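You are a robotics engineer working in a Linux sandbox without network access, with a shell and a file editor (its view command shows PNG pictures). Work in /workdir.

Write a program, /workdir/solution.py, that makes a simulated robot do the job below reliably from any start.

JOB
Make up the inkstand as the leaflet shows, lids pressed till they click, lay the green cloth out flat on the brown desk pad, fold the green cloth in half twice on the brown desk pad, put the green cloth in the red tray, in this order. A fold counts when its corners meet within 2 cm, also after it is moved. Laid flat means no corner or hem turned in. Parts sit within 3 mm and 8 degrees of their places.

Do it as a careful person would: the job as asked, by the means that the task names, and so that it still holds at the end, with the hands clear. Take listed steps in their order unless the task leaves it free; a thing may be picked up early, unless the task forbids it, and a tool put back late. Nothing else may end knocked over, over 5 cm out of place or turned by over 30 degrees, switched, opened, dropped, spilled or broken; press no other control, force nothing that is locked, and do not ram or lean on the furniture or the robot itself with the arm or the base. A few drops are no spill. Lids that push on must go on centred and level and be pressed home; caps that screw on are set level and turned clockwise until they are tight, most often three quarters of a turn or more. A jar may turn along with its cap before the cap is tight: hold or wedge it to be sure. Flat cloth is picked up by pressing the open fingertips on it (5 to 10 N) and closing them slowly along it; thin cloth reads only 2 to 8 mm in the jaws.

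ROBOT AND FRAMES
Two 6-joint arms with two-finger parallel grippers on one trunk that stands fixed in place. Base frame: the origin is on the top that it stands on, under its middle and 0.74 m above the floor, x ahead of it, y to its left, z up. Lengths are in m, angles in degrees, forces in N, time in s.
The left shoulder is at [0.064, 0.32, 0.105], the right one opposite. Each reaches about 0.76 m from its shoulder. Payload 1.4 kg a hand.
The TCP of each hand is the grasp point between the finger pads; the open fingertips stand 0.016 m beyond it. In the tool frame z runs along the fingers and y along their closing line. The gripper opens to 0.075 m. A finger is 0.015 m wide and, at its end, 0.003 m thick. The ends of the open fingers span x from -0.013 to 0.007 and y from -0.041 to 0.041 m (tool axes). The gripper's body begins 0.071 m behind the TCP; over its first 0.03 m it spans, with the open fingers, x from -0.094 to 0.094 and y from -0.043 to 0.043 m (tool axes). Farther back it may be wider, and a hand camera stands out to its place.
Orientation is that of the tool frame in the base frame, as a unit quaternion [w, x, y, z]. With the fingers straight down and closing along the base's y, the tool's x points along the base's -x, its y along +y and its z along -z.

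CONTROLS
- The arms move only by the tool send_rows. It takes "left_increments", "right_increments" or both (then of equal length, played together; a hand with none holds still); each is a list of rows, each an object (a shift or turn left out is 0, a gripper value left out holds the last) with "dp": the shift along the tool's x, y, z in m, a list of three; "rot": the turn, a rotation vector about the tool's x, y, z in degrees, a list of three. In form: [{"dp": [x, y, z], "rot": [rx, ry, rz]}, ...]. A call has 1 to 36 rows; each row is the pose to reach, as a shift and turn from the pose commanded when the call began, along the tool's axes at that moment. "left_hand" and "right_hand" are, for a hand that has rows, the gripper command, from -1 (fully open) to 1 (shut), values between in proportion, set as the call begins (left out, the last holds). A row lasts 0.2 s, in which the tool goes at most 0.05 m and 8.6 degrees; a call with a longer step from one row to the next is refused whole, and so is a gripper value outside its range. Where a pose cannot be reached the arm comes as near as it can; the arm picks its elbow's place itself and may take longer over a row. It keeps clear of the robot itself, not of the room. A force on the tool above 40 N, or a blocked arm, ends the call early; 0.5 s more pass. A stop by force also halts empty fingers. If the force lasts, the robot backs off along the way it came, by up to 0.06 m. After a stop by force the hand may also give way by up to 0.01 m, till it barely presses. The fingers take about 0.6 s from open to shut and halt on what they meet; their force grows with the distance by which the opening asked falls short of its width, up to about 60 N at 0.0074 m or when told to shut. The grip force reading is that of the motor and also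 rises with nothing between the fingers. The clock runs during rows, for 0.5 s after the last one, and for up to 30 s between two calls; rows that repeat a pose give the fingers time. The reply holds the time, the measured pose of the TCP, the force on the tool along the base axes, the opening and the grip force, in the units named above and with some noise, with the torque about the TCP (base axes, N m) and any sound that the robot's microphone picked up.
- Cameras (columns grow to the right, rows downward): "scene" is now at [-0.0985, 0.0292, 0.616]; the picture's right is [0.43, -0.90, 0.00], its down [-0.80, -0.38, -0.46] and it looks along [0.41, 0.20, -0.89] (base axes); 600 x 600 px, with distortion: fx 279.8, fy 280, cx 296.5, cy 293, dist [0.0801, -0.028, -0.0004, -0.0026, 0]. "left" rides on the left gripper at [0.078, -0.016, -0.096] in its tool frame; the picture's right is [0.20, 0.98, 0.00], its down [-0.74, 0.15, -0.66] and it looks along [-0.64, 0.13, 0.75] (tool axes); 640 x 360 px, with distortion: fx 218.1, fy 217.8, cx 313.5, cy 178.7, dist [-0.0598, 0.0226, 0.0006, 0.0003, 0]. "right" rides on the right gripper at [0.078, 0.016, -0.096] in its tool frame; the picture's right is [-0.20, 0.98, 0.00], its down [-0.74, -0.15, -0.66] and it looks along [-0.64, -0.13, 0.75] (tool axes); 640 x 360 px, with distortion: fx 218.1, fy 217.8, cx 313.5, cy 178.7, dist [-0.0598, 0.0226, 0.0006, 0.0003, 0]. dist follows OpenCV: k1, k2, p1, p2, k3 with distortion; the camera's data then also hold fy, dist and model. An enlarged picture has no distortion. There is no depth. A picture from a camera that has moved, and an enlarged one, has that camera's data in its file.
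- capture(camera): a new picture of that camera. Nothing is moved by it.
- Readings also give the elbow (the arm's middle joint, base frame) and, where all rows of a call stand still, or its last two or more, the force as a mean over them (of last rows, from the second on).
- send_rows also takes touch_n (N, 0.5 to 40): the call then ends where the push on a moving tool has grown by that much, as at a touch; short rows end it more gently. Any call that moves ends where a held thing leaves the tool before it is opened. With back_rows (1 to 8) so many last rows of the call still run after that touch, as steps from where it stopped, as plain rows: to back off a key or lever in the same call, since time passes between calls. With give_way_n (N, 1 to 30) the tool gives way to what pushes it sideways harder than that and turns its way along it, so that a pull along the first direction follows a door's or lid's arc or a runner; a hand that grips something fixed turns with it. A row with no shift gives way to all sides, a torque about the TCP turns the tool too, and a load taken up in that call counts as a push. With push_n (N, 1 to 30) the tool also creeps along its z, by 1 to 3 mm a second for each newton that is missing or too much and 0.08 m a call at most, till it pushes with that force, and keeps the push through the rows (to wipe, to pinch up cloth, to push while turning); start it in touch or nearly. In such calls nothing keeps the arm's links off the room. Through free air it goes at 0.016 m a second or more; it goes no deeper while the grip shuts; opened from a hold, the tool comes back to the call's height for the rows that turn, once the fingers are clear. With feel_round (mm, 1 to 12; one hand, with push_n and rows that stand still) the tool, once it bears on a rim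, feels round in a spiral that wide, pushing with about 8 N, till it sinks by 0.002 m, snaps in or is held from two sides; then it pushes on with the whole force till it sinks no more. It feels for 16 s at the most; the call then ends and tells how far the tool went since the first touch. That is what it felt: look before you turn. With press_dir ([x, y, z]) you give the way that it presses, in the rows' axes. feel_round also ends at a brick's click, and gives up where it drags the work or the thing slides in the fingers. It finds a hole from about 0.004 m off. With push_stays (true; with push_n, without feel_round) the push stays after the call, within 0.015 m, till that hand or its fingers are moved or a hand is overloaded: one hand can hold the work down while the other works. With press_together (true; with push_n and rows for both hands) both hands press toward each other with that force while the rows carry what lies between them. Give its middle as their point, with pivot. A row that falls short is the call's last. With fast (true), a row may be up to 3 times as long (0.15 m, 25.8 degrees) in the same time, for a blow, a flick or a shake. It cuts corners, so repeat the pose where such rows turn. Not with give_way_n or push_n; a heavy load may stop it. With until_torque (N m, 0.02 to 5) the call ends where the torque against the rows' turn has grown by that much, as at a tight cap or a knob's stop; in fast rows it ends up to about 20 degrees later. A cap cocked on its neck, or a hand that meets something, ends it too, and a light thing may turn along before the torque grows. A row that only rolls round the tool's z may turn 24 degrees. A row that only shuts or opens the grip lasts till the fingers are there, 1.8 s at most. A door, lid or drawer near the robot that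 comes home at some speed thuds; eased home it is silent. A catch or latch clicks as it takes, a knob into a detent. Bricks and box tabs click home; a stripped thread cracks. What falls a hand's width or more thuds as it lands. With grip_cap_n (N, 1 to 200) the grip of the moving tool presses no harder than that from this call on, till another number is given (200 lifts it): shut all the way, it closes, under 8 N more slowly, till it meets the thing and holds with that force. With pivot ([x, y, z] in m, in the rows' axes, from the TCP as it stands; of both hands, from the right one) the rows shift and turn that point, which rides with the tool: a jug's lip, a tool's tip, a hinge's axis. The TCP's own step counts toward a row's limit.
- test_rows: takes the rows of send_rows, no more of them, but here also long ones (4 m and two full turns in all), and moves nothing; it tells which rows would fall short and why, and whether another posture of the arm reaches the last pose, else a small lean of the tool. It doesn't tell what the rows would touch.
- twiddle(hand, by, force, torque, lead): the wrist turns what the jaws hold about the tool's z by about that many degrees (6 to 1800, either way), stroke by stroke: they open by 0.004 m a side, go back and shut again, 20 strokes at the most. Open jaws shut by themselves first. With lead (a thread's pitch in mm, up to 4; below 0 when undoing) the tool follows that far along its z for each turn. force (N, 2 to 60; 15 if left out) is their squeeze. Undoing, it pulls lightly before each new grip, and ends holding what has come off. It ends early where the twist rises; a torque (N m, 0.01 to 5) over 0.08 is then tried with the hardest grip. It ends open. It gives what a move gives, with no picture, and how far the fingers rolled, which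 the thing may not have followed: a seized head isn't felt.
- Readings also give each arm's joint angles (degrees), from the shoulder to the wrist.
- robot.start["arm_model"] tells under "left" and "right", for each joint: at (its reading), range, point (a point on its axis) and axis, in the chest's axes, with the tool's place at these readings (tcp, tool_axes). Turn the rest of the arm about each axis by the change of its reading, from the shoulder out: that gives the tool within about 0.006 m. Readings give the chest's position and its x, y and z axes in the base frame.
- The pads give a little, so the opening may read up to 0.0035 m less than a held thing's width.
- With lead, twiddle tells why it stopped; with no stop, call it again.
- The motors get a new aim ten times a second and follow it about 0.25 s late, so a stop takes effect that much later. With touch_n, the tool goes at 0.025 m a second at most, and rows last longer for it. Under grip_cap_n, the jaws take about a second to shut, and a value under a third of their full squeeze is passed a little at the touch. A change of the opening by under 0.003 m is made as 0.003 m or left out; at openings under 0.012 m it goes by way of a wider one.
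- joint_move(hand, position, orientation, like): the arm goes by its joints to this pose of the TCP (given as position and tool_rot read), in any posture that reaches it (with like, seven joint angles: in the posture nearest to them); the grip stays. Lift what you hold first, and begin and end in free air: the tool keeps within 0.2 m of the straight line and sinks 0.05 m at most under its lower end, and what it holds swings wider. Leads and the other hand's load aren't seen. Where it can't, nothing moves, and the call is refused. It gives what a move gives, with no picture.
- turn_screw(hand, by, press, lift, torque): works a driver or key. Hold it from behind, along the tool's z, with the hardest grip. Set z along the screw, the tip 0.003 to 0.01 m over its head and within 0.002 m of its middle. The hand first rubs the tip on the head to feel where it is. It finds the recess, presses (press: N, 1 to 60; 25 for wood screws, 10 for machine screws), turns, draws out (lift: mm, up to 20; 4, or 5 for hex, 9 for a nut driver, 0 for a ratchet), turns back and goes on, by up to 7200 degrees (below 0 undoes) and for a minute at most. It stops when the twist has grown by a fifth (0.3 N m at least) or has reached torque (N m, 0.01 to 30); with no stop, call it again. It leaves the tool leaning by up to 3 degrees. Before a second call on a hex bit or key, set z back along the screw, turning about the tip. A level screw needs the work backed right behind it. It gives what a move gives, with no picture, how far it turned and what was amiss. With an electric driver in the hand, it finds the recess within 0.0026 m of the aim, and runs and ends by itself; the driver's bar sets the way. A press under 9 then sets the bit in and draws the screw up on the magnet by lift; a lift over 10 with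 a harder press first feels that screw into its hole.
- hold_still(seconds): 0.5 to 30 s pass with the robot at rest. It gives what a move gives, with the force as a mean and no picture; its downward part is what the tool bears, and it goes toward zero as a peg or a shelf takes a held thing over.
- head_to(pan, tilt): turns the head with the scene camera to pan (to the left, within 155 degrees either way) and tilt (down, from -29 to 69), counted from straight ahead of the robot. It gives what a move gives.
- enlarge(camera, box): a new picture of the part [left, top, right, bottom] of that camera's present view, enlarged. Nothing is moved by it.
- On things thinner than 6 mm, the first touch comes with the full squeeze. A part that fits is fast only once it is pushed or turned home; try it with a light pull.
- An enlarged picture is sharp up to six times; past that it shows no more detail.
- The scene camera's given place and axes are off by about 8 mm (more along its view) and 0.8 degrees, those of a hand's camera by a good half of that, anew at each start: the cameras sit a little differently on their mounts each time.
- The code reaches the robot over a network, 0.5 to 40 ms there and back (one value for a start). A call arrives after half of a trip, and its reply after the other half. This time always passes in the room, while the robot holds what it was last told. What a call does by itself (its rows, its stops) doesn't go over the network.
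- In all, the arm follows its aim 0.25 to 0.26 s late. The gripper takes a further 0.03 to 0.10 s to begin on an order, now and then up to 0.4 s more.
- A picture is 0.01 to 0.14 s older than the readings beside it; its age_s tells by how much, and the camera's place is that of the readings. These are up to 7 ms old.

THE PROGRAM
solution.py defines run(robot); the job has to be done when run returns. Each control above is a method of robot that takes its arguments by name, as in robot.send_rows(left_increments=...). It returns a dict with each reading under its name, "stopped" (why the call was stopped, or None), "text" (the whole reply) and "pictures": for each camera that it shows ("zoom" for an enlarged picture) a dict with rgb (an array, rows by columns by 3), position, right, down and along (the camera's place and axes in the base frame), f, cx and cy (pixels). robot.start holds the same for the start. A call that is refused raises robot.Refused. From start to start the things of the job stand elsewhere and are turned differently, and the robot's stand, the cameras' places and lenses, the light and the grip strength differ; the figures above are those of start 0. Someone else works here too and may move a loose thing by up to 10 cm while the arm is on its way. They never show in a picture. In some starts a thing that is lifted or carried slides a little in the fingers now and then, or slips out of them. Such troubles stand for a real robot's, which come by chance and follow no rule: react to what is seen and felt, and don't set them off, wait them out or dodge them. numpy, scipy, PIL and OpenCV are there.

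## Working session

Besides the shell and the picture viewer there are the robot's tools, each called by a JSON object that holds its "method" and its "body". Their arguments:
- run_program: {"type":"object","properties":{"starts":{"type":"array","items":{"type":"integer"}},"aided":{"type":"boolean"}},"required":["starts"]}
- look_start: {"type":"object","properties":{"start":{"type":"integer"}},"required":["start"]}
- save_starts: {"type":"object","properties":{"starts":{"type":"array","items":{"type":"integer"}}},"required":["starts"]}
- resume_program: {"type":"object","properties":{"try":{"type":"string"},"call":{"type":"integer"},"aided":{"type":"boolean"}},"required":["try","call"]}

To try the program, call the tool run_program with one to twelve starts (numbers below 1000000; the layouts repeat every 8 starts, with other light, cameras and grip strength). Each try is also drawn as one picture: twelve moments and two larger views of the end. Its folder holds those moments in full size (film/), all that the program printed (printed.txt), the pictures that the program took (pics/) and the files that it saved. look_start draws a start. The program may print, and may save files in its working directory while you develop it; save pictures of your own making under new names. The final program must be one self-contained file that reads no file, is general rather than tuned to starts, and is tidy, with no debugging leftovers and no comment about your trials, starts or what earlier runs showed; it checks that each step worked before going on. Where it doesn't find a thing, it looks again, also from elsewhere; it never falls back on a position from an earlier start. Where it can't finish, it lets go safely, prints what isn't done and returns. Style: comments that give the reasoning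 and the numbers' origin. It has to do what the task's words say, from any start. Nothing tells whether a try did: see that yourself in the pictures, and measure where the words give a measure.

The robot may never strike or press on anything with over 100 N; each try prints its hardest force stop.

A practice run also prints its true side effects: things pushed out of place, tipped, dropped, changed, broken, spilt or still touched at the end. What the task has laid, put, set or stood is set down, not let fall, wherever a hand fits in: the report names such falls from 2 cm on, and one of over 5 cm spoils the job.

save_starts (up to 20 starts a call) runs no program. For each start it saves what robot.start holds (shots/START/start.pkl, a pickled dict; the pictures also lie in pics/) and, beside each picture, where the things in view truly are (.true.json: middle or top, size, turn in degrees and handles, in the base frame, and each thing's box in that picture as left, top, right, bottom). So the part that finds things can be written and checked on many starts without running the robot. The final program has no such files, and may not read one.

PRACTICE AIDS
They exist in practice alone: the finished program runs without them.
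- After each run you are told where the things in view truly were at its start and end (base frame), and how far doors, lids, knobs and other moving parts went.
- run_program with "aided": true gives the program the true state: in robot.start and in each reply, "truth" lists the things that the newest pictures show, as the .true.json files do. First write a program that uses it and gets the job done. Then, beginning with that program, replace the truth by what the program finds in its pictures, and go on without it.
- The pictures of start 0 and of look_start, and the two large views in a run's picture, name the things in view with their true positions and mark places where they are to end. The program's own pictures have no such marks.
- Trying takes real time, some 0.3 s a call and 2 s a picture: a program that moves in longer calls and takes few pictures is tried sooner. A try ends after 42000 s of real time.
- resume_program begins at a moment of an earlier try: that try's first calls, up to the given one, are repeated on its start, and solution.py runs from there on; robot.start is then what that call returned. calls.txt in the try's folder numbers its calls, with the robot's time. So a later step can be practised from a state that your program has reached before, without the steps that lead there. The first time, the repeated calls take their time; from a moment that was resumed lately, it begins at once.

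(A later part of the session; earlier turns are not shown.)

```bash
cd /workdir && cat src/f_ink.py src/d_cal.py
```

```text
# ------------------------------------------------------- inkstand: shapes

# All sizes were measured in calibrated pictures. The base's x runs along it, its rail is at +y.
BASE_TOP, BASE_SIZE = 0.024, (0.236, 0.080)
BASE_OUTLINE = np.concatenate(
    [segment([-0.118, -0.04, BASE_TOP], [0.118, -0.04, BASE_TOP], 60), arc(0, 0, BASE_TOP, 0.0128, 24, 0, -360),
     segment([0.118, -0.04, BASE_TOP], [0.118, 0.02, BASE_TOP], 16),
     segment([-0.118, 0.02, BASE_TOP], [-0.118, -0.04, BASE_TOP], 16)]
    + [polygon(rectangle(x, 0, BASE_TOP, 0.0396, 0.0396)[::-1], 10) for x in (-0.048, 0.048)]
    + [arc(x, 0, BASE_TOP, 0.0108, 24, 0, -360) for x in (-0.098, 0.098)])
BASE_BALLS = np.concatenate([chain([-0.10, y, 0.02, 0.025], [0.10, y, 0.02, 0.025], 8) for y in (-0.02, 0.02)])
RAIL = np.r_[rectangle(0, 0.034, BASE_TOP, 0.236, 0.012), rectangle(0, 0.034, 0.033, 0.236, 0.012)]  # as red as a pen
PALE_WOOD = np.array([0.8, 0.7, -0.5])  # brighter and yellower than both the holes and the desk
HOLE_FLOOR, TRAY_FLOOR = 0.012, 0.005
WORK = Plan((0.0, 0.28), (0.44, 0.80), 0.002)  # the desk beside the left arm
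# What sets a part off from its ground, as weights for the logarithms of red, green and blue.
TINTS = {'red': [1.0, -0.6, -0.4], 'blue': [-1.0, 0.1, 0.9], 'gold': [0.5, 0.5, -1.0],
         'copper': [1.0, -0.5, -0.5], 'steel': [0.0] * 3, 'glossy': [0.0] * 3}


def colours(view):
    """How surely each pixel has each colour; the ramps lie between the hues measured on the things."""
    hue, bright = hues(view, 0.8), np.log(blur(view.rgb.max(-1), 0.8) + 3)
    grey = (length(hue) < 0.4) & (bright > np.median(bright))
    a, b = np.moveaxis(hue - (commonest(hue[grey], 0.04) if grey.any() else 0), -1, 0)
    bright -= np.percentile(bright, 70)

    def ramp(value, start, end):
        return np.clip((value - start) / (end - start), 0, 1).astype(np.float32)

    lit = ramp(bright, -1.7, -1.3)
    return {'red': ramp(a + b, 0.15, 0.35) * ramp(a, 0.15, 0.3) * lit, 'blue': ramp(b - a, 0.2, 0.35) * lit,
            'gold': ramp(-b - a, 0.25, 0.45) * lit, 'copper': ramp(a, 0.35, 0.48) * ramp(a + b, 0.45, 0.25) * lit,
            'dark': ramp(bright, -0.5, -1.0), 'steel': ramp(np.hypot(a, b), 0.35, 0.2) * ramp(bright, -0.6, -0.2)}


class Part:
    """A part of the inkstand: its shape (in mm), where it is and where it belongs.

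    slot is its place along the base; host is the part that it goes on or in, if not the base.
    """

    def __init__(self, kind, colour, slot, host=None):
        self.kind, self.colour, self.slot, self.host = kind, colour, slot, host
        self.name = '%s %s' % (colour, kind)
        self.where, self.stood, self.seated = None, None, False
        self.entry, self.home = BASE_TOP, HOLE_FLOOR  # heights of its foot on entering and when home
        self.edges = []  # inner edges that show besides its outline
        self.brass = lathe((1, 9))  # a neck or nib, which tells its ends apart; else a speck within
        # Each sign is a colour, whether it must or must not show, and the points where.
        if kind == 'inkwell':
            self.width, self.height, self.grasp = 0.038, 0.043, 0.017
            self.body = np.r_[rectangle(0, 0, 0, 0.0374, 0.0374), rectangle(0, 0, 0.0338, 0.0374, 0.0374)]
            self.brass = lathe((9.75, 34), (9.75, 41.3))
            self.edges = [('glossy', self.brass), ('glossy', lathe((6.9, 43.1)))]
            self.signs = [(colour, 1, lathe((16, 4), (16, 30))), (colour, 0, lathe((5, 41))), (colour, 0, lathe((42, 17)))]
        elif kind == 'lid':
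            self.width, self.height, self.grasp = 0.028, 0.019, 0.0035
            self.body = lathe((13.9, 0), (13.9, 14.3), (11, 16.6), (6, 18.3), (1, 19))
            self.signs = [(colour, 1, lathe((11, 3), (11, 13), (4, 10))), (colour, 0, lathe((24, 9)))]
            self.entry, self.home = HOLE_FLOOR + 0.043, HOLE_FLOOR + 0.034
        elif kind == 'socket':
            self.width, self.height, self.grasp = 0.020, 0.034, 0.017
            self.body = lathe((9.4, 0), (10, 3), (10, 34))
            self.edges = [('glossy', lathe((10, 34))), ('glossy', lathe((6, 34)))]
            self.signs = [(colour, 1, lathe((8.2, 34))), ('dark', 1, lathe((4, 34)))]
        elif kind == 'shaker':
            self.width, self.height, self.grasp = 0.024, 0.045, 0.021
            self.body = lathe((11.4, 0), (11.9, 2), (11.9, 40), (8.4, 44.8))
            self.signs = [(colour, 1, lathe((9, 4), (9, 22), (8, 40))), (colour, 0, lathe((22, 22)))]
        else:
            self.width, self.height, self.grasp = 0.012, 0.122, 0.062
            self.body = lathe((5.5, 32), (6, 42), (6, 100), (2.8, 121.6))  # what shows above a hole
            self.brass = lathe((1.3, 0), (4.4, 9), (5, 24))
            self.signs = [(colour, 1, lathe((3, 45), (3, 70), (3, 95), (1, 115))), (colour, 0, lathe((16, 55), (14, 100)))]
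            self.entry, self.home = HOLE_FLOOR + 0.034, HOLE_FLOOR + 0.006
        self.edges = [(colour, self.body)] + self.edges
        self.held_edges = [('glossy', np.r_[self.brass, self.body])] if kind == 'pen' else self.edges

    def balls(self, where=(0, 0, 0)):
        radius = min(self.width / 2, 0.009)
        spots = rectangle(0, 0, 0, *[self.width - 2 * radius] * 2) * (1.1 if self.kind == 'inkwell' else 0.75)
        levels = np.linspace(radius, self.height - radius, 2 + int(self.height / 0.02))
        return np.c_[placed(np.concatenate([at(spots, z) for z in levels]), where), np.full(4 * len(levels), radius)]

    def grasp_at(self, where):
        return placed([0, 0, self.grasp], where)

    def likeness(self, view, shades, spots):
        """From 0 to 1, how much the picture looks as if the part stood on each of these spots."""
        score = 1.0
        for colour, wanted, points in self.signs:
            uv = view.project(spots[..., None, :] + points[::6])
            share = sample(shades[colour], uv) * view.inside(uv)
            score = score * (share.mean(-1) ** 2 if wanted else 1 - share.mean(-1))
        return score

    def fit(self, view, hidden, where, sd, held=None):
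        """Lay the part's edges on a picture, starting from a place; that of a held part counts from its pose."""
        (p, R), edges = held or pose_of([0, 0, 0]), self.held_edges if held else self.edges

        def pixels(points, x):
            return view.project(placed(points, x) @ R.T + p)

        outline = np.concatenate([contour(body, pixels(body, where), 48) for _, body in edges])
        tints = np.repeat([TINTS[colour] for colour, _ in edges], 48, 0)
        return EdgeFit(view, lambda x: pixels(outline, x), where, np.diag(np.square(sd)), tints, hidden, 0.3)

    def sightings(self, view, hidden):
        """Fits of parts like this one that stand in a picture; where it is expected, less proof will do."""
        shades = {colour: shade * (1 - hidden) for colour, shade in colours(view).items()}
        score, found = blur(self.likeness(view, shades, at(WORK.xy, TRAY_FLOOR)), 0.7), []
        square, lean = self.kind == 'inkwell', 2.5 if self.kind == 'pen' else 0.01  # pens have play in their holes
        sd = np.array([0.002, 0.002, 10 if square else 0.01, 0.0002, lean, lean])
        for _ in range(3):
            spot, sure = WORK.xy[np.unravel_index(score.argmax(), score.shape)], score.max()
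            if sure < 0.08:
                break
            score[length(WORK.xy - spot) < 0.025] = 0
            fit = max((self.fit(view, hidden, [*spot, yaw, TRAY_FLOOR, 0, 0], sd)
                       for yaw in ((0, 30, 60) if square else (0,))), key=lambda fit: fit.count)
            fit = self.fit(view, hidden, fit.x, sd * 0.5)
            expected = self.where is not None and length(self.where[:2] - fit.x[:2]) < 0.01
            if fit.share + sure < 1.0: LOG('   sight', self.name, fit.x[:3], 'sure %.2f share %.2f' % (sure, fit.share), expected, ERR(self, fit.x))
            if fit.share + sure > (0.6 if expected else 0.9) and fit.found.mean() > (0.35 if expected else 0.5):
                found.append(fit)
        return found

    def lying(self, x):
        """The place of the part on its side, from its middle (x, y, z) and the heading and slope toward its top."""
        tilts = (90 - x[4]) * toward(x[3] + 90)
        foot = x[:3] - turn([*tilts, 0]) @ self.body.mean(0)
        return np.r_[foot[:2], x[3], foot[2], tilts]

    def find_fallen(self, sights):
        """The place on its side in which the part best fills its colours in all these (view, hidden)."""
        sights = [(view, {colour: (shade - 0.3) * (1 - hidden) for colour, shade in colours(view).items()})
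                  for view, hidden in sights]
        body = self.body[::1 + len(self.body) // 60]
        halo = body + 0.008 * unit(body * [1, 1, 0]) + 0.008 * np.sign(body - body.mean(0)) * UP

        def score(x):
            total = 0.0
            for view, votes in sights:
                filled, brass, near = (silhouette(view, placed(points, self.lying(x))) for points in (body, self.brass[::4], halo))
                pixels = (votes[self.colour][filled].sum() + 2 * votes['gold'][brass & ~filled].sum()
                          - votes[self.colour][near & ~filled].clip(0).sum())
                total += pixels * ((x[:3] - view.p) @ view.R[:, 2] / view.f[0]) ** 2
            return total / (self.width * self.height)

        cells = np.stack([at(WORK.xy, self.width / 2 + z) for z in np.arange(0, 0.035, 0.005)])
        votes = sum(sample(votes[self.colour] - blur(votes[self.colour], 25), uv) * view.inside(uv)
                    for view, votes in sights for uv in [view.project(cells)])
        middle = cells[largest(votes > 0.6 * votes.max(), votes)].mean(0)
        rng, found = np.random.default_rng(0), []
        way = max(range(0, 180, 10), key=lambda way: score(np.r_[middle, way, 0]))
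        for x in (np.r_[middle, way, 0], np.r_[middle, way + 180, 0]):
            best = score(x)
            for scale in np.geomspace(1, 0.1, 250):
                tried = x + scale * rng.normal(size=5) * [0.005, 0.005, 0.004, 8, 5]
                best, x = max((best, x), (score(tried), tried), key=lambda option: option[0])
            found.append((best, x))
        LOG('fallen', self.name, [(round(float(best), 2), x) for best, x in found])
        best, x = max(found, key=lambda option: option[0])
        if best < 0.5:
            raise Trouble('the %s is not to be found' % self.name)
        return self.lying(x)
# ------------------------------------------------------------ calibration

DESK = Plan((-0.10, -0.42), (0.50, 0.82), 0.004)  # all of the desk that lies before the arms
GAZE = (30, 60)  # pan and tilt of the head that show it
PAD_SIDE = 0.42
PAD_OUTLINE = polygon(rectangle(0, 0, 0.0003, PAD_SIDE, PAD_SIDE), 70)
BROWN = np.array([1.0, -0.6, -0.4])  # the pad against the grey desk, in logarithms of red, green, blue


def find_fingertips(shown, gone, local):
    """Pixels of the two open fingertips: what is dark in one picture and not in the other."""
    a, b = (blur(view.rgb[..., 0], 0.8) ** 2 + 1 for view in (shown, gone))
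    b *= np.median(a / b)
    dark = a < 0.35 * b
    if dark.sum() < 500:
        return None
    cover = cv2.resize((b - a) / np.maximum(b - np.median(a[dark]), 900), None, fx=3, fy=3, interpolation=cv2.INTER_CUBIC)
    labels, count = ndimage.label(ndimage.binary_opening(cover > 0.5, iterations=3))
    if count < 2:
        return None
    tips = []
    for label in 1 + np.argsort(np.bincount(labels.ravel())[1:])[-2:]:
        rays = local.rays((np.argwhere(labels == label)[:, ::-1] + 0.5) / 3 - 0.5)
        points = local.p - rays * (local.p[0] / rays[:, :1])  # on the plane of the two fingers
        end = points[:, 2].max()
        tips.append([0.0, points[points[:, 2] > end - 0.0015, 1].mean(), end])
    tips = np.array(sorted(tips, key=lambda tip: tip[1]))
    plausible = abs(tips[0, 2] - tips[1, 2]) < 0.003 and 0.055 < tips[1, 1] - tips[0, 1] < 0.125
    return local.project(tips) if plausible else None


def learn_fingertips(arm):
    """Tie the hand's camera to its fingers. The hand must be open over a bright, plain ground."""
    around = np.array([[x, y, z] for x in (-0.004, 0.016) for y in (-0.052, 0.052) for z in (0.0, 0.03)])
    arm.grip(FULL_OPENING)
    shown = arm.look(around)
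    arm.grip(0.004)
    gone = arm.look(around)
    arm.grip(FULL_OPENING)
    pixels = find_fingertips(shown, gone, arm.from_tool(shown))
    if pixels is None:
        return False
    # Where a finger's outline ends, measured against cameras calibrated by turning the wrist.
    tips = np.array([[0.0056, s * (shown.width / 2 + 0.00155), TIP] for s in (-1, 1)])
    arm.rig.model.observe(arm.unknowns[1:], lambda x: (arm.from_tool(shown, x).project(tips) - pixels).ravel() / 0.5)
    return True


def pad_alone(view, where, hidden):
    """A copy of a view with only the pad left on bare desk, and the mask of what hides its edge.

    The wooden rims of desk and trays have the pad's tint, only stronger, and would catch the outline.
    """
    hue = hues(view)
    inner = view.project(placed(at(Plan((-0.2, -0.2), (0.2, 0.2), 0.005).xy, 0.0), where))
    inner = inner[view.inside(inner) & (sample(hidden, inner) == 0)]
    if len(inner) < 100:
        return view, np.ones_like(hidden)
    pad = opened((length(hue - commonest(sample(hue, inner), 0.04)) < 0.08) & (hidden == 0), 2.5)
    labels = ndimage.label(pad)[0]
    pad &= np.isin(labels, labels[opened(pad, 6)])
    ring = grown(pad, 8) & ~grown(pad, 3) & (view.rgb[..., 1] > np.median(view.rgb[pad, 1]))
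    desk = length(hue - commonest(hue[ring], 0.04)) < 0.12
    on_edge = opened(~pad & ~desk, 2.5) & grown(pad, 3)
    alone = copy.copy(view)
    alone.rgb = np.where(grown(pad, 5)[..., None], view.rgb, np.median(view.rgb[ring & desk], 0))
    return alone, np.maximum(hidden, grown(on_edge, 4))


def learn_from(arm, poses, name, outline, tint, strong):
    """Fit the arm's errors to its views, from these poses, of a thing of known shape; returns how many served.

    The clearest view is taken in first, which leaves the doubtful ones less play to settle on a wrong edge.
    """
    model, sights, used = arm.rig.model, [], 0
    for pose in poses:
        if arm.ease(pose) > 0.2:
            arm.go(*pose)
            view, play = arm.look(), 'play %d' % len(model.slots)
            model.add(play, 0.0, PLAY_SD)
            hidden = np.maximum(arm.fingers_in(view), behind(view, np.r_[FOOT_PLATE, POLE], 0.015))
            sights.append((arm.unknowns + [play, name], *(pad_alone(view, model[name], hidden) if name == 'pad' else (view, hidden))))

    def fitted(names, view, hidden):
        return EdgeFit(view, lambda x: arm.camera(view, x).project(placed(outline, x[27:])), *model.belief(names), tint, hidden, strong)

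    for sight in sorted(sights, key=lambda sight: -fitted(*sight).clarity):
        fit = fitted(*sight)
        DEBUG_FIT('learn ' + name, fit)
        if fit.count >= 40 and fit.share > 0.45 and fit.surprise < 10 * fit.share:
            model.observe(sight[0], lambda x, fit=fit: fit.misfit(x) / 0.5)
            used += 1
    return used


def learn_pad(rig):
    """Find the desk pad from the head and fit the head camera to its square."""
    where, score = locate(rig.look(), PAD_OUTLINE, 0.0, BROWN, 0.15, DESK, np.arange(-45, 45, 1.5))
    if score < 0.25:
        return False
    view = rig.look(placed(rectangle(0, 0, 0, PAD_SIDE, PAD_SIDE), where), 12)
    sd = [0.015, 0.015, 2.0]
    shown, hidden = pad_alone(view, where, np.zeros(view.rgb.shape[:2], np.float32))
    fit = EdgeFit(shown, lambda x: rig.head_camera(view, x).project(placed(PAD_OUTLINE, x[9:])),
                  np.r_[np.zeros(9), where], np.diag(np.r_[HEAD_CAMERA_SD, sd] ** 2), BROWN, hidden, 0.15)
    DEBUG_FIT('pad %.2f' % score, fit)
    if fit.share < 0.5:
        return False
    rig.model.add('pad', fit.x[9:], sd)
    rig.model.observe(['head camera', 'pad'], lambda x: fit.misfit(x) / 0.5)
    return True


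TRAY_OUTLINE = polygon(rectangle(0, 0, 0, 0.218, 0.218), 40)  # as much of its red floor as the rim leaves in view
TRAY_RIM = np.c_[polygon(rectangle(0, 0, 0.012, 0.233, 0.233), 18)[:, 0], np.full(72, 0.010)]
# Poses (x, y from the pad's middle, z, yaw, pitch, roll) that show a hand the pad's edges with all joints turned.
PAD_VIEWS = {'left': [(0.13, 0.06, 0.13, -85, 0, 0), (-0.02, -0.11, 0.15, -100, 10, 0), (0.11, -0.09, 0.14, -45, 5, 0),
                      (0.16, 0.04, 0.09, 0, 0, -45), (0.11, 0.09, 0.16, 30, 0, 0)],
             'right': [(0.13, -0.18, 0.12, 85, 15, 0), (0.0, -0.25, 0.15, 120, 5, 0), (0.13, -0.26, 0.10, 140, 0, -15),
                       (0.12, -0.15, 0.22, 60, 30, 0), (0.14, -0.05, 0.12, 60, 30, 0), (0.15, -0.13, 0.09, 0, 0, 45),
                       (0.08, -0.17, 0.14, 10, 5, 15)]}
ASIDE = {'left': ([0.31, 0.44, 0.20], 25.0), 'right': ([0.36, -0.25, 0.16], 10.0)}  # out of the head's sight of the pad


def find_tray(rig):
    """The place of the red tray, whose rim the hands keep clear of from then on."""
    for pan in (None, 0, -30):
        if pan is not None:
            rig.turn_head(pan, GAZE[1])
        where, score = locate(rig.look(), TRAY_OUTLINE, 0.013, np.array([0.6, -1.0, 0.4]), 0.3, DESK, np.arange(-45, 45, 2.0))
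        LOG('tray', where, score, TRUTH.get('red tray', [{}])[0].get('centre'))
        if score > 0.3:
            break
    else:
        raise Trouble('the red tray is not to be found')
    if pan is not None:
        rig.turn_head(*GAZE)
    rig.obstacles['tray'] = carried(TRAY_RIM, pose_of(where))
    return where


def find_brink(rig):
    """The x of the desk's front edge, where its bright rim gives way to the floor."""
    pad = rig.model['pad']
    plan = Plan(pad[:2] + [PAD_SIDE / 2 + 0.01, -0.17], pad[:2] + [PAD_SIDE / 2 + 0.10, 0.15], 0.0005)
    light = np.median(plan.picture(rig.look(at(plan.xy, 0.0)), 0.0)[0][..., 0], axis=1) ** 2
    return plan.xy[ndimage.gaussian_filter1d(light, 2, order=1).argmin(), 0, 0]


def step_aside(rig, arms=None):
    for arm in arms or (rig.right, rig.left):
        if length(arm.tips - ASIDE[arm.side][0]) > 0.01:
            arm.go(*arm.lean(*ASIDE[arm.side]))


def beside_pad(rig, height):
    """Balls that fill the front of the desk to the left of the pad, where the parts tray stands."""
    plan = Plan((0.04, PAD_SIDE / 2 + 0.035), (0.21, 0.50), 0.04)
    spots = placed(at(plan.xy.reshape(-1, 2), height - 0.035), rig.model['pad'])
    return np.c_[spots, np.full(len(spots), 0.035)]


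def calibrate_arm(arm, heap):
    """Show the hand its fingertips over bare spots of the pad, and then the pad from many sides."""
    pad = arm.rig.model['pad']
    spots = [placed([x, -MIRROR[arm.side] * y, 0.035], pad) for y in (0.11, 0.15, 0.05) for x in (0.14, 0.07, 0.0)]
    for spot in sorted(spots, key=lambda spot: -min(length(heap.rim - spot[:2]).min(), 0.08))[:3]:
        arm.go(*arm.lean(spot, arm.outward(spot)))
        if learn_fingertips(arm):
            break
        LOG('no fingertips')
    else:
        raise Trouble('the %s camera does not see its fingers' % arm.side)
    poses = [(placed([x, y, z], pad), down(*angles)) for x, y, z, *angles in PAD_VIEWS[arm.side]]
    used = learn_from(arm, poses, 'pad', PAD_OUTLINE, BROWN, 0.15)
    step_aside(arm.rig, [arm])
    if used < 3:
        raise Trouble('the %s camera does not see the pad' % arm.side)


def calibrate(rig):
    """The readings are off by up to 2 cm and 6 degrees; the pad's square serves to find out by how much."""
    for pan in (0, 15, -15):
        rig.turn_head(GAZE[0] + pan, GAZE[1])
        if learn_pad(rig):
            break
    else:
        raise Trouble('the desk pad is not to be found')
    rig.obstacles['parts tray'] = beside_pad(rig, 0.135)  # as high as a pen stands
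    rig.left.move(*rig.left.raised(rig.left.goal, max(0, 0.19 - rig.left.tips[2])))
    step_aside(rig)
    find_tray(rig)
    heap = Patch(rig)
    rig.obstacles['heap'] = np.array([[*heap.middle, 0.0, 0.09]])
    for arm in (rig.right, rig.left):
        calibrate_arm(arm, heap)
    del rig.obstacles['heap']
```

```bash
cd /workdir && cat src/c_rig.py src/dbg.py
```

```text
# ------------------------------------------------------------------- arms

FULL_OPENING = 0.076  # m of opening for a gripper command of -1; the jaws stop at 0.075
TIP = 0.016           # the fingertips stand this far beyond the TCP
TOE, HEEL = 0.006, -0.008  # the flat end of a finger along the tool's x, felt by pressing it down aslant
# Each start has its own errors. The arm: six joint offsets and the sag of three joints (degrees)
# and a shift of the whole (m). A camera: turn (degrees) and shift (m) on its mount, and its lens.
ARM_SD = [1.2, 1.0, 1.0, 3.0, 3.0, 3.0, 0.7, 1.2, 1.2, 0.012, 0.012, 0.006]
HAND_CAMERA_SD = [0.5] * 3 + [0.006] * 3 + [0.006] * 3
HEAD_CAMERA_SD = [0.9] * 3 + [0.010] * 3 + [0.006] * 3
PLAY_SD = [0.08, 0.08, 0.08, 0.2, 0.2, 0.2]  # degrees; backlash, different after every move
TIPS = np.array([0.004, 0.0, TIP])  # the point between the very ends of the fingers
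BACK = -0.025  # behind this x, and behind the left arm, stands the leaflet
EASEL = rot('y', -30)[:, 0]  # the way it faces; it leans back, so the arm may reach over its foot
POLE = np.r_[[[0, 0, 0.02, 0.055]], chain([0, 0, 0.06, 0.036], [-0.16, 0, 0.58, 0.036], 16)]  # bears the head
FOOT_PLATE = np.concatenate([chain([x, 0.205, 0, 0.012], [x, 0.395, 0, 0.012], 12) for x in (0.035, 0.06, 0.082)])  # the left arm's


def over(tips, R):
    """The pose that puts the fingertips at this point."""
    return np.asarray(tips, float) - R @ TIPS, R


def between(a, b, share):
    return a[0] + (b[0] - a[0]) * share, a[1] @ turn(turn_of(a[1].T @ b[1]) * share)


def rows_for(a, b, step):
    """Rows needed between two poses; 7 degrees a row stay under the limit of 8.6."""
    return max(1, int(np.ceil(max(length(b[0] - a[0]) / step, length(turn_of(a[1].T @ b[1])) / 7))))


def true_joints(q, errors):
    """Joint angles as they truly are, from those read. A joint sags as its load reaches out."""
    upper, fore, hand = np.radians([q[1], q[1] + q[2] - ELBOW_STRAIGHT, q[1] + q[2] + q[3]])
    hand_out = np.sin(hand) * np.sin(np.radians(q[4]))
    fore_out = np.sin(fore) - 1 + 0.3 * hand_out
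    sag = errors[6:9] * [np.sin(upper) - 0.3 + 0.7 * fore_out, fore_out, hand_out]
    return q + errors[:6] + np.r_[0, sag, 0, 0]


class Posture:
    """An arm in some pose, and its room to each limit: 1 or more is comfortable, at 0 it is met.

    The robot keeps clear of itself by its readings, so that part is judged by them too.
    """

    def __init__(self, arm, pose, opening=None):
        self.pose, read = pose, arm.as_read(pose)
        shape = hand_balls(arm.side, arm.opening if opening is None else opening)
        hand, links, (upper, fore) = carried(shape, pose), link_balls(arm.side, *pose), link_balls(arm.side, *read)
        self.balls = np.concatenate([hand, *links])
        self.as_read = np.r_[carried(shape, read), upper, fore]
        q, short = inverse(arm.side, *read), length(arm.truly(read)[0] - pose[0])
        joints = np.r_[np.minimum(q - RANGES[:, 0], RANGES[:, 1] - q), q[2] - ELBOW_STRAIGHT - 10 - 1000 * short]
        bulky, laden = hand[hand[:, 3] > 0.015], np.r_[hand, links[1], carried(arm.load, pose)]
        desk, outer = (bulky[:, 2] - bulky[:, 3]).min(), np.r_[hand, links[0][-1:]] if arm.side == 'left' else hand
        things = min([gap(laden, balls) for balls in arm.rig.obstacles.values()] + [desk])
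        easel = ((outer[:, :3] - [BACK, 0, 0]) @ EASEL - outer[:, 3]).min()
        itself = gap(self.as_read[:len(shape)], np.r_[upper, POLE])
        self.room = np.r_[joints / 8, itself / 0.015, things / 0.01, easel / 0.012]

    def apart(self, other):
        """Room to the other arm; the balls may fall short of its true shape by 10 mm."""
        return min(gap(self.balls, other.balls) / 0.018, gap(self.as_read, other.as_read) / 0.022)


class Arm:
    """One arm. All poses that go in and out are true ones; only aim and read are the motors'."""

    def __init__(self, rig, side):
        self.rig, self.side = rig, side
        start = rig.robot.start
        self.take_readings(start)
        self.aim, self.opening = self.read, self.width
        self.load = np.zeros((0, 4))  # balls that fill what it holds, in the tool's axes
        self.yaw, self.tilt = 0.0, (0, 0, 0)  # how it last stood on the cloth
        self.inner = 0  # the side, along the tool's y, of the finger that lies under scooped cloth
        model, camera = start['arm_model'][side], View(start['pictures'][side])
        R = Rotation.from_matrix(np.array(model['tool_axes']).T).as_matrix()
        self.mount = (R.T @ (camera.p - self.read[0]), R.T @ camera.R)
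        self.lens = camera.moved(*self.mount)  # the whole picture, in the tool's axes
        self.unknowns = [side + ' arm', side + ' camera']
        rig.model.add(self.unknowns[0], 0.0, ARM_SD)
        rig.model.add(self.unknowns[1], 0.0, HAND_CAMERA_SD)

    def take_readings(self, reply):
        w, x, y, z = reply[self.side + '_tool_rot']
        self.read = (np.array(reply[self.side + '_position'], float), Rotation.from_quat([x, y, z, w]).as_matrix())
        self.width = reply[self.side + '_width']; self.SQ = reply[self.side + '_finger_force']
        self.force = np.array(reply[self.side + '_ft_force'], float)

    def truly(self, pose):
        errors = self.rig.model[self.unknowns[0]]
        p, R = forward(self.side, true_joints(inverse(self.side, *pose), errors))
        return p + errors[9:], R

    def as_read(self, pose):
        errors = self.rig.model[self.unknowns[0]]
        wanted = inverse(self.side, pose[0] - errors[9:], pose[1])
        q = wanted
        for _ in range(3):
            q = q + wanted - true_joints(q, errors)
        return forward(self.side, q)

    @property
    def pose(self):
        return self.truly(self.read)

    @property
    def goal(self):
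        return self.truly(self.aim)

    @property
    def tips(self):
        p, R = self.pose
        return p + R @ TIPS

    @property
    def spot(self):
        p, R = self.goal
        return p + sole(R)

    @property
    def other(self):
        return self.rig.right if self is self.rig.left else self.rig.left

    def outward(self, point):
        return heading(np.asarray(point)[:2] - FOOT[self.side][:2])

    @property
    def posture(self):
        return Posture(self, self.goal)

    def ease(self, pose, other=None, opening=None):
        posture = Posture(self, pose, opening)
        return min(posture.room.min(), posture.apart(other) if other else np.inf)

    def lean(self, tips, yaw, pitch=0):
        """The pose for the fingertips at this point that leans in or out no more than it must."""
        out = self.outward(tips)
        wanted = down(np.clip(wrap(yaw - out), -105, 105), pitch)
        tried = []
        for tilt in sorted(range(-60, 101, 3), key=abs):
            pose = over(tips, rot('z', out) @ rot('y', -tilt) @ wanted)
            tried.append((self.ease(pose), pose))
            if tried[-1][0] >= 1:
                break
        return max(tried, key=lambda option: option[0])[1]

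    def raised(self, pose, rise):
        """A pose this much higher. The wrist cannot keep the fingers down up there, so they may lean out."""
        tips, out = pose[0] + pose[1] @ TIPS + rise * UP, self.outward(pose[0])
        for tilt in range(0, 60, 2):
            high = over(tips, rot('z', out) @ rot('y', -tilt) @ rot('z', -out) @ pose[1])
            if inverse(self.side, *self.as_read(high))[3] < RANGES[3, 1] - 4:
                break
        return high

    def line(self, p, R=None, step=0.03, start=None):
        start = start or self.goal
        end = (np.asarray(p, float), start[1] if R is None else R)
        n = rows_for(start, end, step)
        return [between(start, end, k / n) for k in range(1, n + 1)]

    def sweep(self, p, R, step=0.035, start=None):
        """Poses on the way along which all joints turn evenly, so that none meets its limit."""
        a, b = (inverse(self.side, *self.as_read(pose)) for pose in (start or self.goal, (np.asarray(p, float), R)))
        n = 2
        while True:
            poses = [forward(self.side, a + (b - a) * k / n) for k in range(n + 1)]
            worst = max(max(length(u[0] - v[0]) / step, length(turn_of(u[1].T @ v[1])) / 7)
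                        for u, v in zip(poses, poses[1:]))
            if worst <= 1:
                return [self.truly(pose) for pose in poses[1:]]
            n = max(n + 1, int(n * worst))

    def way(self, p, R, start=None):
        """A clear way through free air: one sweep, or else two by the shortest of many detours."""
        ends, other = [start or self.goal, (np.asarray(p, float), R)], self.other.posture
        a, b = (inverse(self.side, *self.as_read(pose)) for pose in ends)
        least = min(1.0, *(self.ease(pose, other) for pose in ends)) - 0.15
        lowest = min((p + R @ TIPS)[2] for p, R in ends) - 0.015

        def clear(q):
            pose = self.truly(forward(self.side, q))
            return (pose[0] + pose[1] @ TIPS)[2] > lowest and self.ease(pose, other) > least

        def open_between(a, b):
            return all(map(clear, np.linspace(a, b, 2 + int(np.abs(b - a).max() / 2.5))))

        if open_between(a, b):
            return self.sweep(*ends[1], start=ends[0])
        rng = np.random.default_rng(0)
        detours = a + (b - a) * rng.random((600, 6)) + rng.normal(size=(600, 6)) * np.linspace(5, 45, 600)[:, None]
        for q in sorted(detours, key=lambda q: length(q - a) + length(q - b)):
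            if (RANGES[:, 0] < q).all() and (q < RANGES[:, 1]).all() and open_between(q, a) and open_between(q, b):
                first = self.sweep(*self.truly(forward(self.side, q)), start=ends[0])
                return first + self.sweep(*ends[1], start=first[-1])
        raise Trouble('the %s arm finds no clear way' % self.side)

    def go(self, p, R, **options):
        return self.follow(self.way(p, R), **options)

    def follow(self, poses, opening=None, **options):
        return self.rig.play({self: poses}, {} if opening is None else {self: opening}, **options)

    def move(self, p, R=None, step=0.03, **options):
        return self.follow(self.line(p, R, step), **options)

    def swing(self, p, R, **options):
        return self.follow(self.sweep(p, R), **options)

    def grip(self, opening, rows=3, **options):
        return self.follow([self.goal] * rows, opening, rest=0, **options)

    def camera(self, view, x):
        """The view as it truly is, given x: the errors of arm and camera and the joints' play."""
        p, R = forward(self.side, true_joints(view.joints, x[:12]) + x[21:27])
        p = p + x[9:12]
        seen = view.moved(p + R @ (self.mount[0] + x[15:18]), R @ turn(x[12:15]) @ self.mount[1], x[18:21])
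        seen.tool = (p, R)
        return seen

    def from_tool(self, view, x=None):
        """The view in the tool's axes."""
        x = self.rig.model[self.unknowns[1]] if x is None else x
        return view.moved(self.mount[0] + x[3:6], turn(x[:3]) @ self.mount[1], x[6:9])

    def look(self, points=None, border=10):
        """A picture from the hand; with points (in the tool's axes), enlarged around them."""
        view = self.rig.shoot(self.side, self.from_tool(self.lens), points, border)
        return self.adopt(view)

    def adopt(self, view):
        R = view.R @ self.mount[1].T
        view.joints, view.width = inverse(self.side, view.p - R @ self.mount[0], R), self.width
        return self.camera(view, np.r_[self.rig.model.belief(self.unknowns)[0], np.zeros(6)])

    def fingers_in(self, view, grow=0.002):
        """An image that is 1 where the gripper hides the view (hulls measured in its pictures)."""
        mask, local = np.zeros(view.rgb.shape[:2], np.float32), self.from_tool(view)
        finger = np.array([[0.007, 0, 0.017], [0.007, 0.004, 0.017], [0.0, 0, 0.017], [0.009, 0.008, -0.006],
                           [0.009, 0.027, -0.052], [0.009, 0, -0.052], [-0.035, 0, -0.045], [-0.08, 0, -0.07],
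                           [-0.03, 0.03, -0.08], [-0.015, 0, -0.012]])
        hulls = [(finger + [0, view.width / 2, 0]) * [1, s, 1] for s in (-1, 1)]
        hulls.append(np.array([[x, y, z] for y in (-0.07, 0.07) for x, z in ((-0.095, -0.066), (0.0, -0.11))]))
        for hull in hulls:
            corners = cv2.convexHull(np.round(np.clip(local.project(hull), -9999, 9999)).astype(np.int32))
            cv2.fillConvexPoly(mask, corners, 1.0)
            cv2.polylines(mask, [corners], True, 1.0, 1 + int(2 * grow * view.f[0] / 0.12))
        return mask


class Rig:
    """The robot, with a model of the errors of its arms and cameras that it fits as it looks."""

    def __init__(self, robot):
        self.robot, self.model, self.obstacles, self.clicked = robot, Estimate(), {}, False
        self.pad_colour, self.brink, self.rehearsing = None, None, False
        self.model.add('head camera', 0.0, HEAD_CAMERA_SD)
        self.left, self.right = Arm(self, 'left'), Arm(self, 'right')
        self.arms = (self.right, self.left)
        self.head = View(robot.start['pictures']['scene'])

    def play(self, paths, openings=None, rest=2, free=True, **options):
        """Move the arms along their lists of poses, together.

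        rest rows let the lagging arms arrive. free says that the move ends touching nothing.
        """
        n = max(len(path) for path in paths.values()) + rest
        paths = {arm: [arm.as_read(pose) for pose in path] for arm, path in paths.items()}
        paths = {arm: path + path[-1:] * (n - len(path)) for arm, path in paths.items()}
        for arm, opening in (openings or {}).items():
            arm.opening = opening
            options[arm.side + '_hand'] = float(np.clip(1 - 2 * opening / FULL_OPENING, -1, 1))
        if self.rehearsing:
            for arm, path in paths.items():
                arm.aim, arm.read, arm.width = path[-1], path[-1], max(arm.opening, 2 * EMPTY)
            return
        done = 0
        while done < n:
            # A call takes 36 rows, and a turn is told without ambiguity up to half a circle.
            count = 1
            while done + count < n and count < 36 and all(
                    length(turn_of(arm.aim[1].T @ path[done + count][1])) < 165 for arm, path in paths.items()):
                count += 1
            rows = {arm.side + '_increments': [{'dp': (arm.aim[1].T @ (p - arm.aim[0])).tolist(),
                                                'rot': turn_of(arm.aim[1].T @ R).tolist()}
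                                               for p, R in path[done:done + count]] for arm, path in paths.items()}
            try:
                reply = self.robot.send_rows(**rows, **options)
            except self.robot.Refused as refusal:
                raise Trouble(str(refusal)) from refusal
            done += count
            short = np.array(re.findall(r'short by ([\d.]+) m and ([\d.]+) deg', reply['text']) or [[9, 9]], float)
            reply['cut'] = bool(reply['stopped']) or ('out of reach' in reply['text'] and (short > [0.004, 6]).any())
            self.clicked |= any(sound in line for line in reply['text'].splitlines() if line.startswith('heard')
                                for sound in ('snap', 'click'))
            for arm in (self.left, self.right):
                arm.take_readings(reply)
            for arm, path in paths.items():
                arm.aim = path[done - 1]
                # Stops and pushes shift the commanded pose unseen; at rest it is the pose read.
                astray = length(arm.aim[0] - arm.read[0]) > 0.002 or length(turn_of(arm.aim[1].T @ arm.read[1])) > 0.8
                if reply['cut'] or 'push_n' in options or (free and rest and done == n and astray):
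                    arm.aim = arm.read
            if reply['cut']:
                raise Trouble(reply['stopped'] or 'a pose was out of reach')

    def can_do(self, action):
        """Whether the arms have room for all moves of an action, which is only thought through."""
        states, self.rehearsing = [dict(vars(arm)) for arm in self.arms], True
        try:
            action()
            return True
        except Trouble:
            return False
        finally:
            self.rehearsing = False
            for arm, state in zip(self.arms, states):
                vars(arm).update(state)

    def travel(self, stations, step=0.025, **options):
        """Take the arms through their lists of poses, reaching each station at the same moment."""
        paths = {arm: [arm.goal] for arm in stations}
        for poses in zip(*stations.values()):
            n = max(rows_for(path[-1], pose, step) for path, pose in zip(paths.values(), poses))
            for path, pose in zip(paths.values(), poses):
                path += [between(path[-1], pose, k / n) for k in range(1, n + 1)]
        both = [list(map(Posture, self.arms, poses))
                for poses in zip(*(paths.get(arm, itertools.repeat(arm.goal)) for arm in self.arms))]
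        room = [right.apart(left) for right, left in both]
        if min(room) < min(0.15, room[0] - 0.1):
            raise Trouble('the arms would meet')
        if self.rehearsing and (min(room) < 0.45 or min(each.room.min() for pair in both for each in pair) < 0.2):
            raise Trouble('the arms would have too little room to spare')
        return self.play({arm: path[1:] for arm, path in paths.items()}, **options)

    def shoot(self, camera, whole, points, border):
        if points is None:
            return View(self.robot.capture(camera=camera)['pictures'][camera])
        uv = whole.project(points).reshape(-1, 2)
        low, high = np.clip(uv.min(0) - border, 0, whole.size), np.clip(uv.max(0) + border, 0, whole.size)
        half = whole.size / 2 * max(((high - low) / whole.size).max(), 1 / 6)  # sharp up to six times
        middle = np.clip((low + high) / 2, half, whole.size - half)
        box = np.round(np.r_[middle - half, middle + half]).astype(int).tolist()
        return View(self.robot.enlarge(camera=camera, box=box)['pictures']['zoom'])

    def turn_head(self, pan, tilt):
        self.robot.head_to(pan=pan, tilt=tilt)
        self.head = self.shoot('scene', self.head, None, 0)

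    def head_camera(self, view, x):
        p, R = view.given
        return view.moved(p + R @ x[3:6], R @ turn(x[:3]), x[6:9])

    def look(self, points=None, border=6):
        """A picture from the head; with points, enlarged around them."""
        return self.adopt(self.shoot('scene', self.adopt(self.head), points, border))

    def adopt(self, view):
        view.given = (view.p, view.R)
        return self.head_camera(view, self.model['head camera'])




def push(arm, poses, force, opening=None, **options):
    return arm.follow(poses, opening, rest=0, push_n=force, press_dir=(arm.aim[1].T @ -UP).tolist(), **options)


def press(arm, force, rows=4):
    """Creep down until the hand bears with this force; it goes on pressing afterwards."""
    for _ in range(6):
        before = arm.tips[2]
        push(arm, [arm.goal] * rows, force)
        if before - arm.tips[2] < 0.0015:
            return
# ---- development only
import time, pickle, os, sys
from PIL import Image
np.set_printoptions(precision=4, suppress=True, linewidth=220, legacy='1.25')
CAP = [2300]; _n = [0]; _log = open('log.txt', 'a'); _T0 = time.time(); _calls = [0]; _t = [0.0]; TRUTH = {}
def LOG(*a):
    print('[%d %.0fs]' % (_calls[0], _t[0]), *a, file=_log, flush=True)
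def SAVE(name, im):
    _n[0] += 1
    Image.fromarray(np.clip(im, 0, 255).astype(np.uint8)).save('d%03d_%s.jpg' % (_n[0], name.split(' ')[0]), quality=88)
    return _n[0]
def DRAW(v, Es, sc=1):
    im = cv2.resize(np.clip(v.rgb if hasattr(v, 'rgb') else v, 0, 255).astype(np.uint8), None, fx=sc, fy=sc, interpolation=cv2.INTER_CUBIC)
    for E, col in zip(Es, [(0, 255, 0), (255, 0, 255), (0, 255, 255), (0, 0, 255)] * 9):
        for q in np.asarray(E).reshape(-1, 2):
            cv2.circle(im, tuple(int(round(t)) for t in np.clip((q + 0.5) * sc - 0.5, -9, 9999)), 1, col, -1)
    return im
def DEBUG_FIT(name, fit):
    uv = fit.outline(fit.x)[:, 0]
    im = DRAW(fit.view, [uv[fit.found], uv[~fit.found]])
    im[cv2.Canny((fit.hidden * 255).astype(np.uint8), 50, 100) > 0] = (0, 0, 255)
    k = SAVE(name, im)
    LOG('fit', k, name, 'n', fit.count, 'share %.2f surprise %.1f rms %.2f' % (fit.share, fit.surprise, fit.misfit(fit.x).std() if fit.count else 0))
class Spy:
    def __init__(s, robot):
        s._r = robot; s.start = robot.start; s.Refused = robot.Refused; s.note(robot.start)
    def note(s, r):
        T = r.get('truth') or []
        if isinstance(T, dict): T = T.get('things', [])
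        for n in set(t['name'] for t in T): TRUTH[n] = [t for t in T if t['name'] == n]
    def __getattr__(s, k):
        def f(**kw):
            if _t[0] > CAP[0]: raise SystemError('time cap')
            r = getattr(s._r, k)(**kw); _calls[0] += 1; _t[0] = r.get('t', _t[0]); s.note(r)
            if k not in ('capture', 'enlarge'):
                extra = [l for l in r['text'].split('\n') if not l.startswith(('left_', 'right_', 'chest', 'head', 't:', 'left joints allow', 'right joints allow', 'stops so far'))]
                if extra: LOG('   >>', k, extra)
                if any('would meet' in l or 'leant' in l for l in extra): LOG('   POSES', [r[a + b] for a in ('left', 'right') for b in ('_position', '_tool_rot', '_width')])
            return r
        return f
def CLOTH(tag=''):
    for t in TRUTH.get('green cloth', []):
        LOG('CLOTH', tag, t.get('own_corners'), t.get('lies_open'), t.get('top_z'), {k: t[k] for k in t if k not in ('name', 'centre', 'corners', 'top_z', 'own_corners', 'lies_open', 'box')})
def MARK(rig, tag, **extra):
    m = rig.model
    pickle.dump(dict(model=(m.slots, m.x, m.prior, m.sd, m.cov), arms=[(a.aim, a.opening, a.mount, a.lens.__dict__) for a in (rig.left, rig.right)], head=rig.head.__dict__, start=rig.robot.start, calls=_calls[0], extra=extra, state=[{k: getattr(a, k) for k in ('yaw', 'tilt', 'inner') if hasattr(a, k)} for a in (rig.left, rig.right)], more={k: {n: b for n, b in v.items() if isinstance(n, str)} | {'%s %s' % (n.name, n.slot): b for n, b in v.items() if not isinstance(n, str) and 'ink' not in extra} if k == 'obstacles' else v for k, v in rig.__dict__.items() if k not in ('robot', 'model', 'left', 'right', 'head', 'arms')}), open('mark_%s.pkl' % tag, 'wb'))
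    LOG('MARK', tag)
def RESUME(robot, path, call=0):
    d = pickle.load(open(path, 'rb')); robot = Spy(robot); robot.start = d['start']; rig = Rig(robot); m = rig.model
    m.slots, m.x, m.prior, m.sd, m.cov = d['model']; rig.head.__dict__ = d['head']; _calls[0] = call or d['calls']
    r = robot.hold_still(seconds=0.5)
    for a, s in zip((rig.left, rig.right), d['arms']):
        a.aim, a.opening, a.mount, a.lens.__dict__ = s; a.take_readings(r)
    for a, s in zip((rig.left, rig.right), d.get('state', ())): a.__dict__.update(s)
    rig.__dict__.update(d.get('more', {}))
    return rig, d['extra']
PADBOX = at(np.array([[0, 0], [0.45, 0], [0.45, 0.42], [0.1, 0.42]]), 0.0)
def SHOT(rig, tag, z=0.0):
    v = rig.look(np.r_[PADBOX, at(np.array([[0.25, 0.15]]), z)]); SAVE(tag, v.rgb); CLOTH(tag); return v
def CORNERS():
    return np.array(TRUTH['green cloth'][0]['own_corners'])
def TEST(arm, poses):
    rows = [{'dp': (arm.aim[1].T @ (p - arm.aim[0])).tolist(), 'rot': turn_of(arm.aim[1].T @ R).tolist()} for p, R in map(arm.as_read, poses)]
    return arm.rig.robot._r.test_rows(**{arm.side + '_increments': rows})['text']
def PATCH(rig, tag, marks=(), z=0.002):
    P = Patch(rig, z); SHOWP(P, tag, marks); return P
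def SHOWP(P, tag, marks=()):
    im = CLOTH_PLAN.picture(P.view, 0.002)[0]
    pts = [CLOTH_PLAN.pixel(P.rim[::3]), CLOTH_PLAN.pixel(CORNERS()) if TRUTH else []]
    im = DRAW(im * (170 / np.percentile(im[..., 0], 70)), pts)
    for q in pts[1]: cv2.circle(im, tuple(int(t) for t in q), 4, (255, 0, 255), 1)
    for m in marks: cv2.circle(im, tuple(int(t) for t in CLOTH_PLAN.pixel(np.asarray(m))), 6, (0, 255, 255), 2)
    k = SAVE(tag, im[::-1, ::-1][30:480, 70:620]); CLOTH('%d %s area %.2f' % (k, tag, P.area / CLOTH_SIDE ** 2))
    pickle.dump((P.rim, P.view.__dict__, CORNERS() if TRUTH else None), open('patch%03d.pkl' % k, 'wb')) if 0 else None
HB = np.array([[0.38, 0.38, 0], [0.38, -0.05, 0.32], [0.38, 0.38, 0.32], [0.38, -0.05, 0.]])
def SEE(rig, tag, B=None):
    v = rig.look(HB if B is None else B); CLOTH(tag); SAVE(tag, DRAW(v, [[], v.project(CORNERS())] if TRUTH else [])[80:520]); return v
def NEAR(rig, tag, p, r=0.05):
    v = rig.look(np.asarray(p) + r * AROUND, 0); SAVE(tag, cv2.resize(v.rgb, (300, 300), interpolation=cv2.INTER_AREA) * 1.2); return v
def HAND(arm, tag):
    v = arm.look(TIPS + 0.04 * AROUND, 0); SAVE(tag, cv2.resize(v.rgb[:, 140:500], (300, 300), interpolation=cv2.INTER_AREA) * 1.2); return v
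def HANDS(rig):
    return np.vstack([cv2.resize(arm.look(TIPS + [0, arm.inner * arm.width / 2, -0.01] + 0.035 * AROUND, 0).rgb[:, 140:500], (300, 300), interpolation=cv2.INTER_AREA) * 1.2 for arm in rig.arms])
TURN = [float(os.environ.get('TURN', 35))]
def WHERE(e):
    import traceback; return [f.name for f in traceback.extract_tb(e.__traceback__)][1:]
TN = {'inkwell': 'inkwell', 'lid': 'inkwell lid', 'socket': 'pen socket', 'shaker': 'sand shaker', 'pen': 'desk pen'}
def ERR(part, where):
    c = placed([0, 0, part.height / 2], where); ts = TRUTH.get(TN[part.kind])
    if not ts: return ''
    t = min(ts, key=lambda t: length(t['centre'] - c))
    return 'err %s tilt %s' % (((c - t['centre']) * 1000).round(1), t.get('tilt')) + (' yaw %.1f' % wrap(where[2] - t['yaw'], 90) if part.kind == 'inkwell' else '')
def TRUE(part, seat=False):
    ts = TRUTH.get(TN[part.kind])
    if not ts: return ''
    if not seat: return [(t['centre'], t.get('tilt')) for t in ts]
    b = TRUTH['inkstand base'][0]
    cs = [placed([k * part.slot, 0, part.home + part.height / 2], [*b['centre'][:2], b['yaw']]) for k in (1, -1)]
    t, c = min(((t, cs[0]) for t in ts), key=lambda u: length(u[0]['centre'] - u[1]))
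    return 'off %s tilt %s' % (((t['centre'] - c) * 1000).round(), t.get('tilt'))
def SPREAD(tag):
    if not TRUTH: return
    c = CORNERS(); LOG('SPREAD', tag, '%.0f' % (1000 * cdist(c, c).max()), ((c - c.mean(0)) * 1000).round().astype(int).tolist(), c.mean(0).round(3), TRUTH['green cloth'][0].get('top_z'))
def run(robot):
    import traceback
    try: main(robot)
    except Exception as e: LOG('FAILED', repr(e), [(f.name, f.lineno) for f in traceback.extract_tb(e.__traceback__)][1:])
def START():
    return int(os.getcwd().split('start')[-1]) if 'start' in os.getcwd() else 0
```

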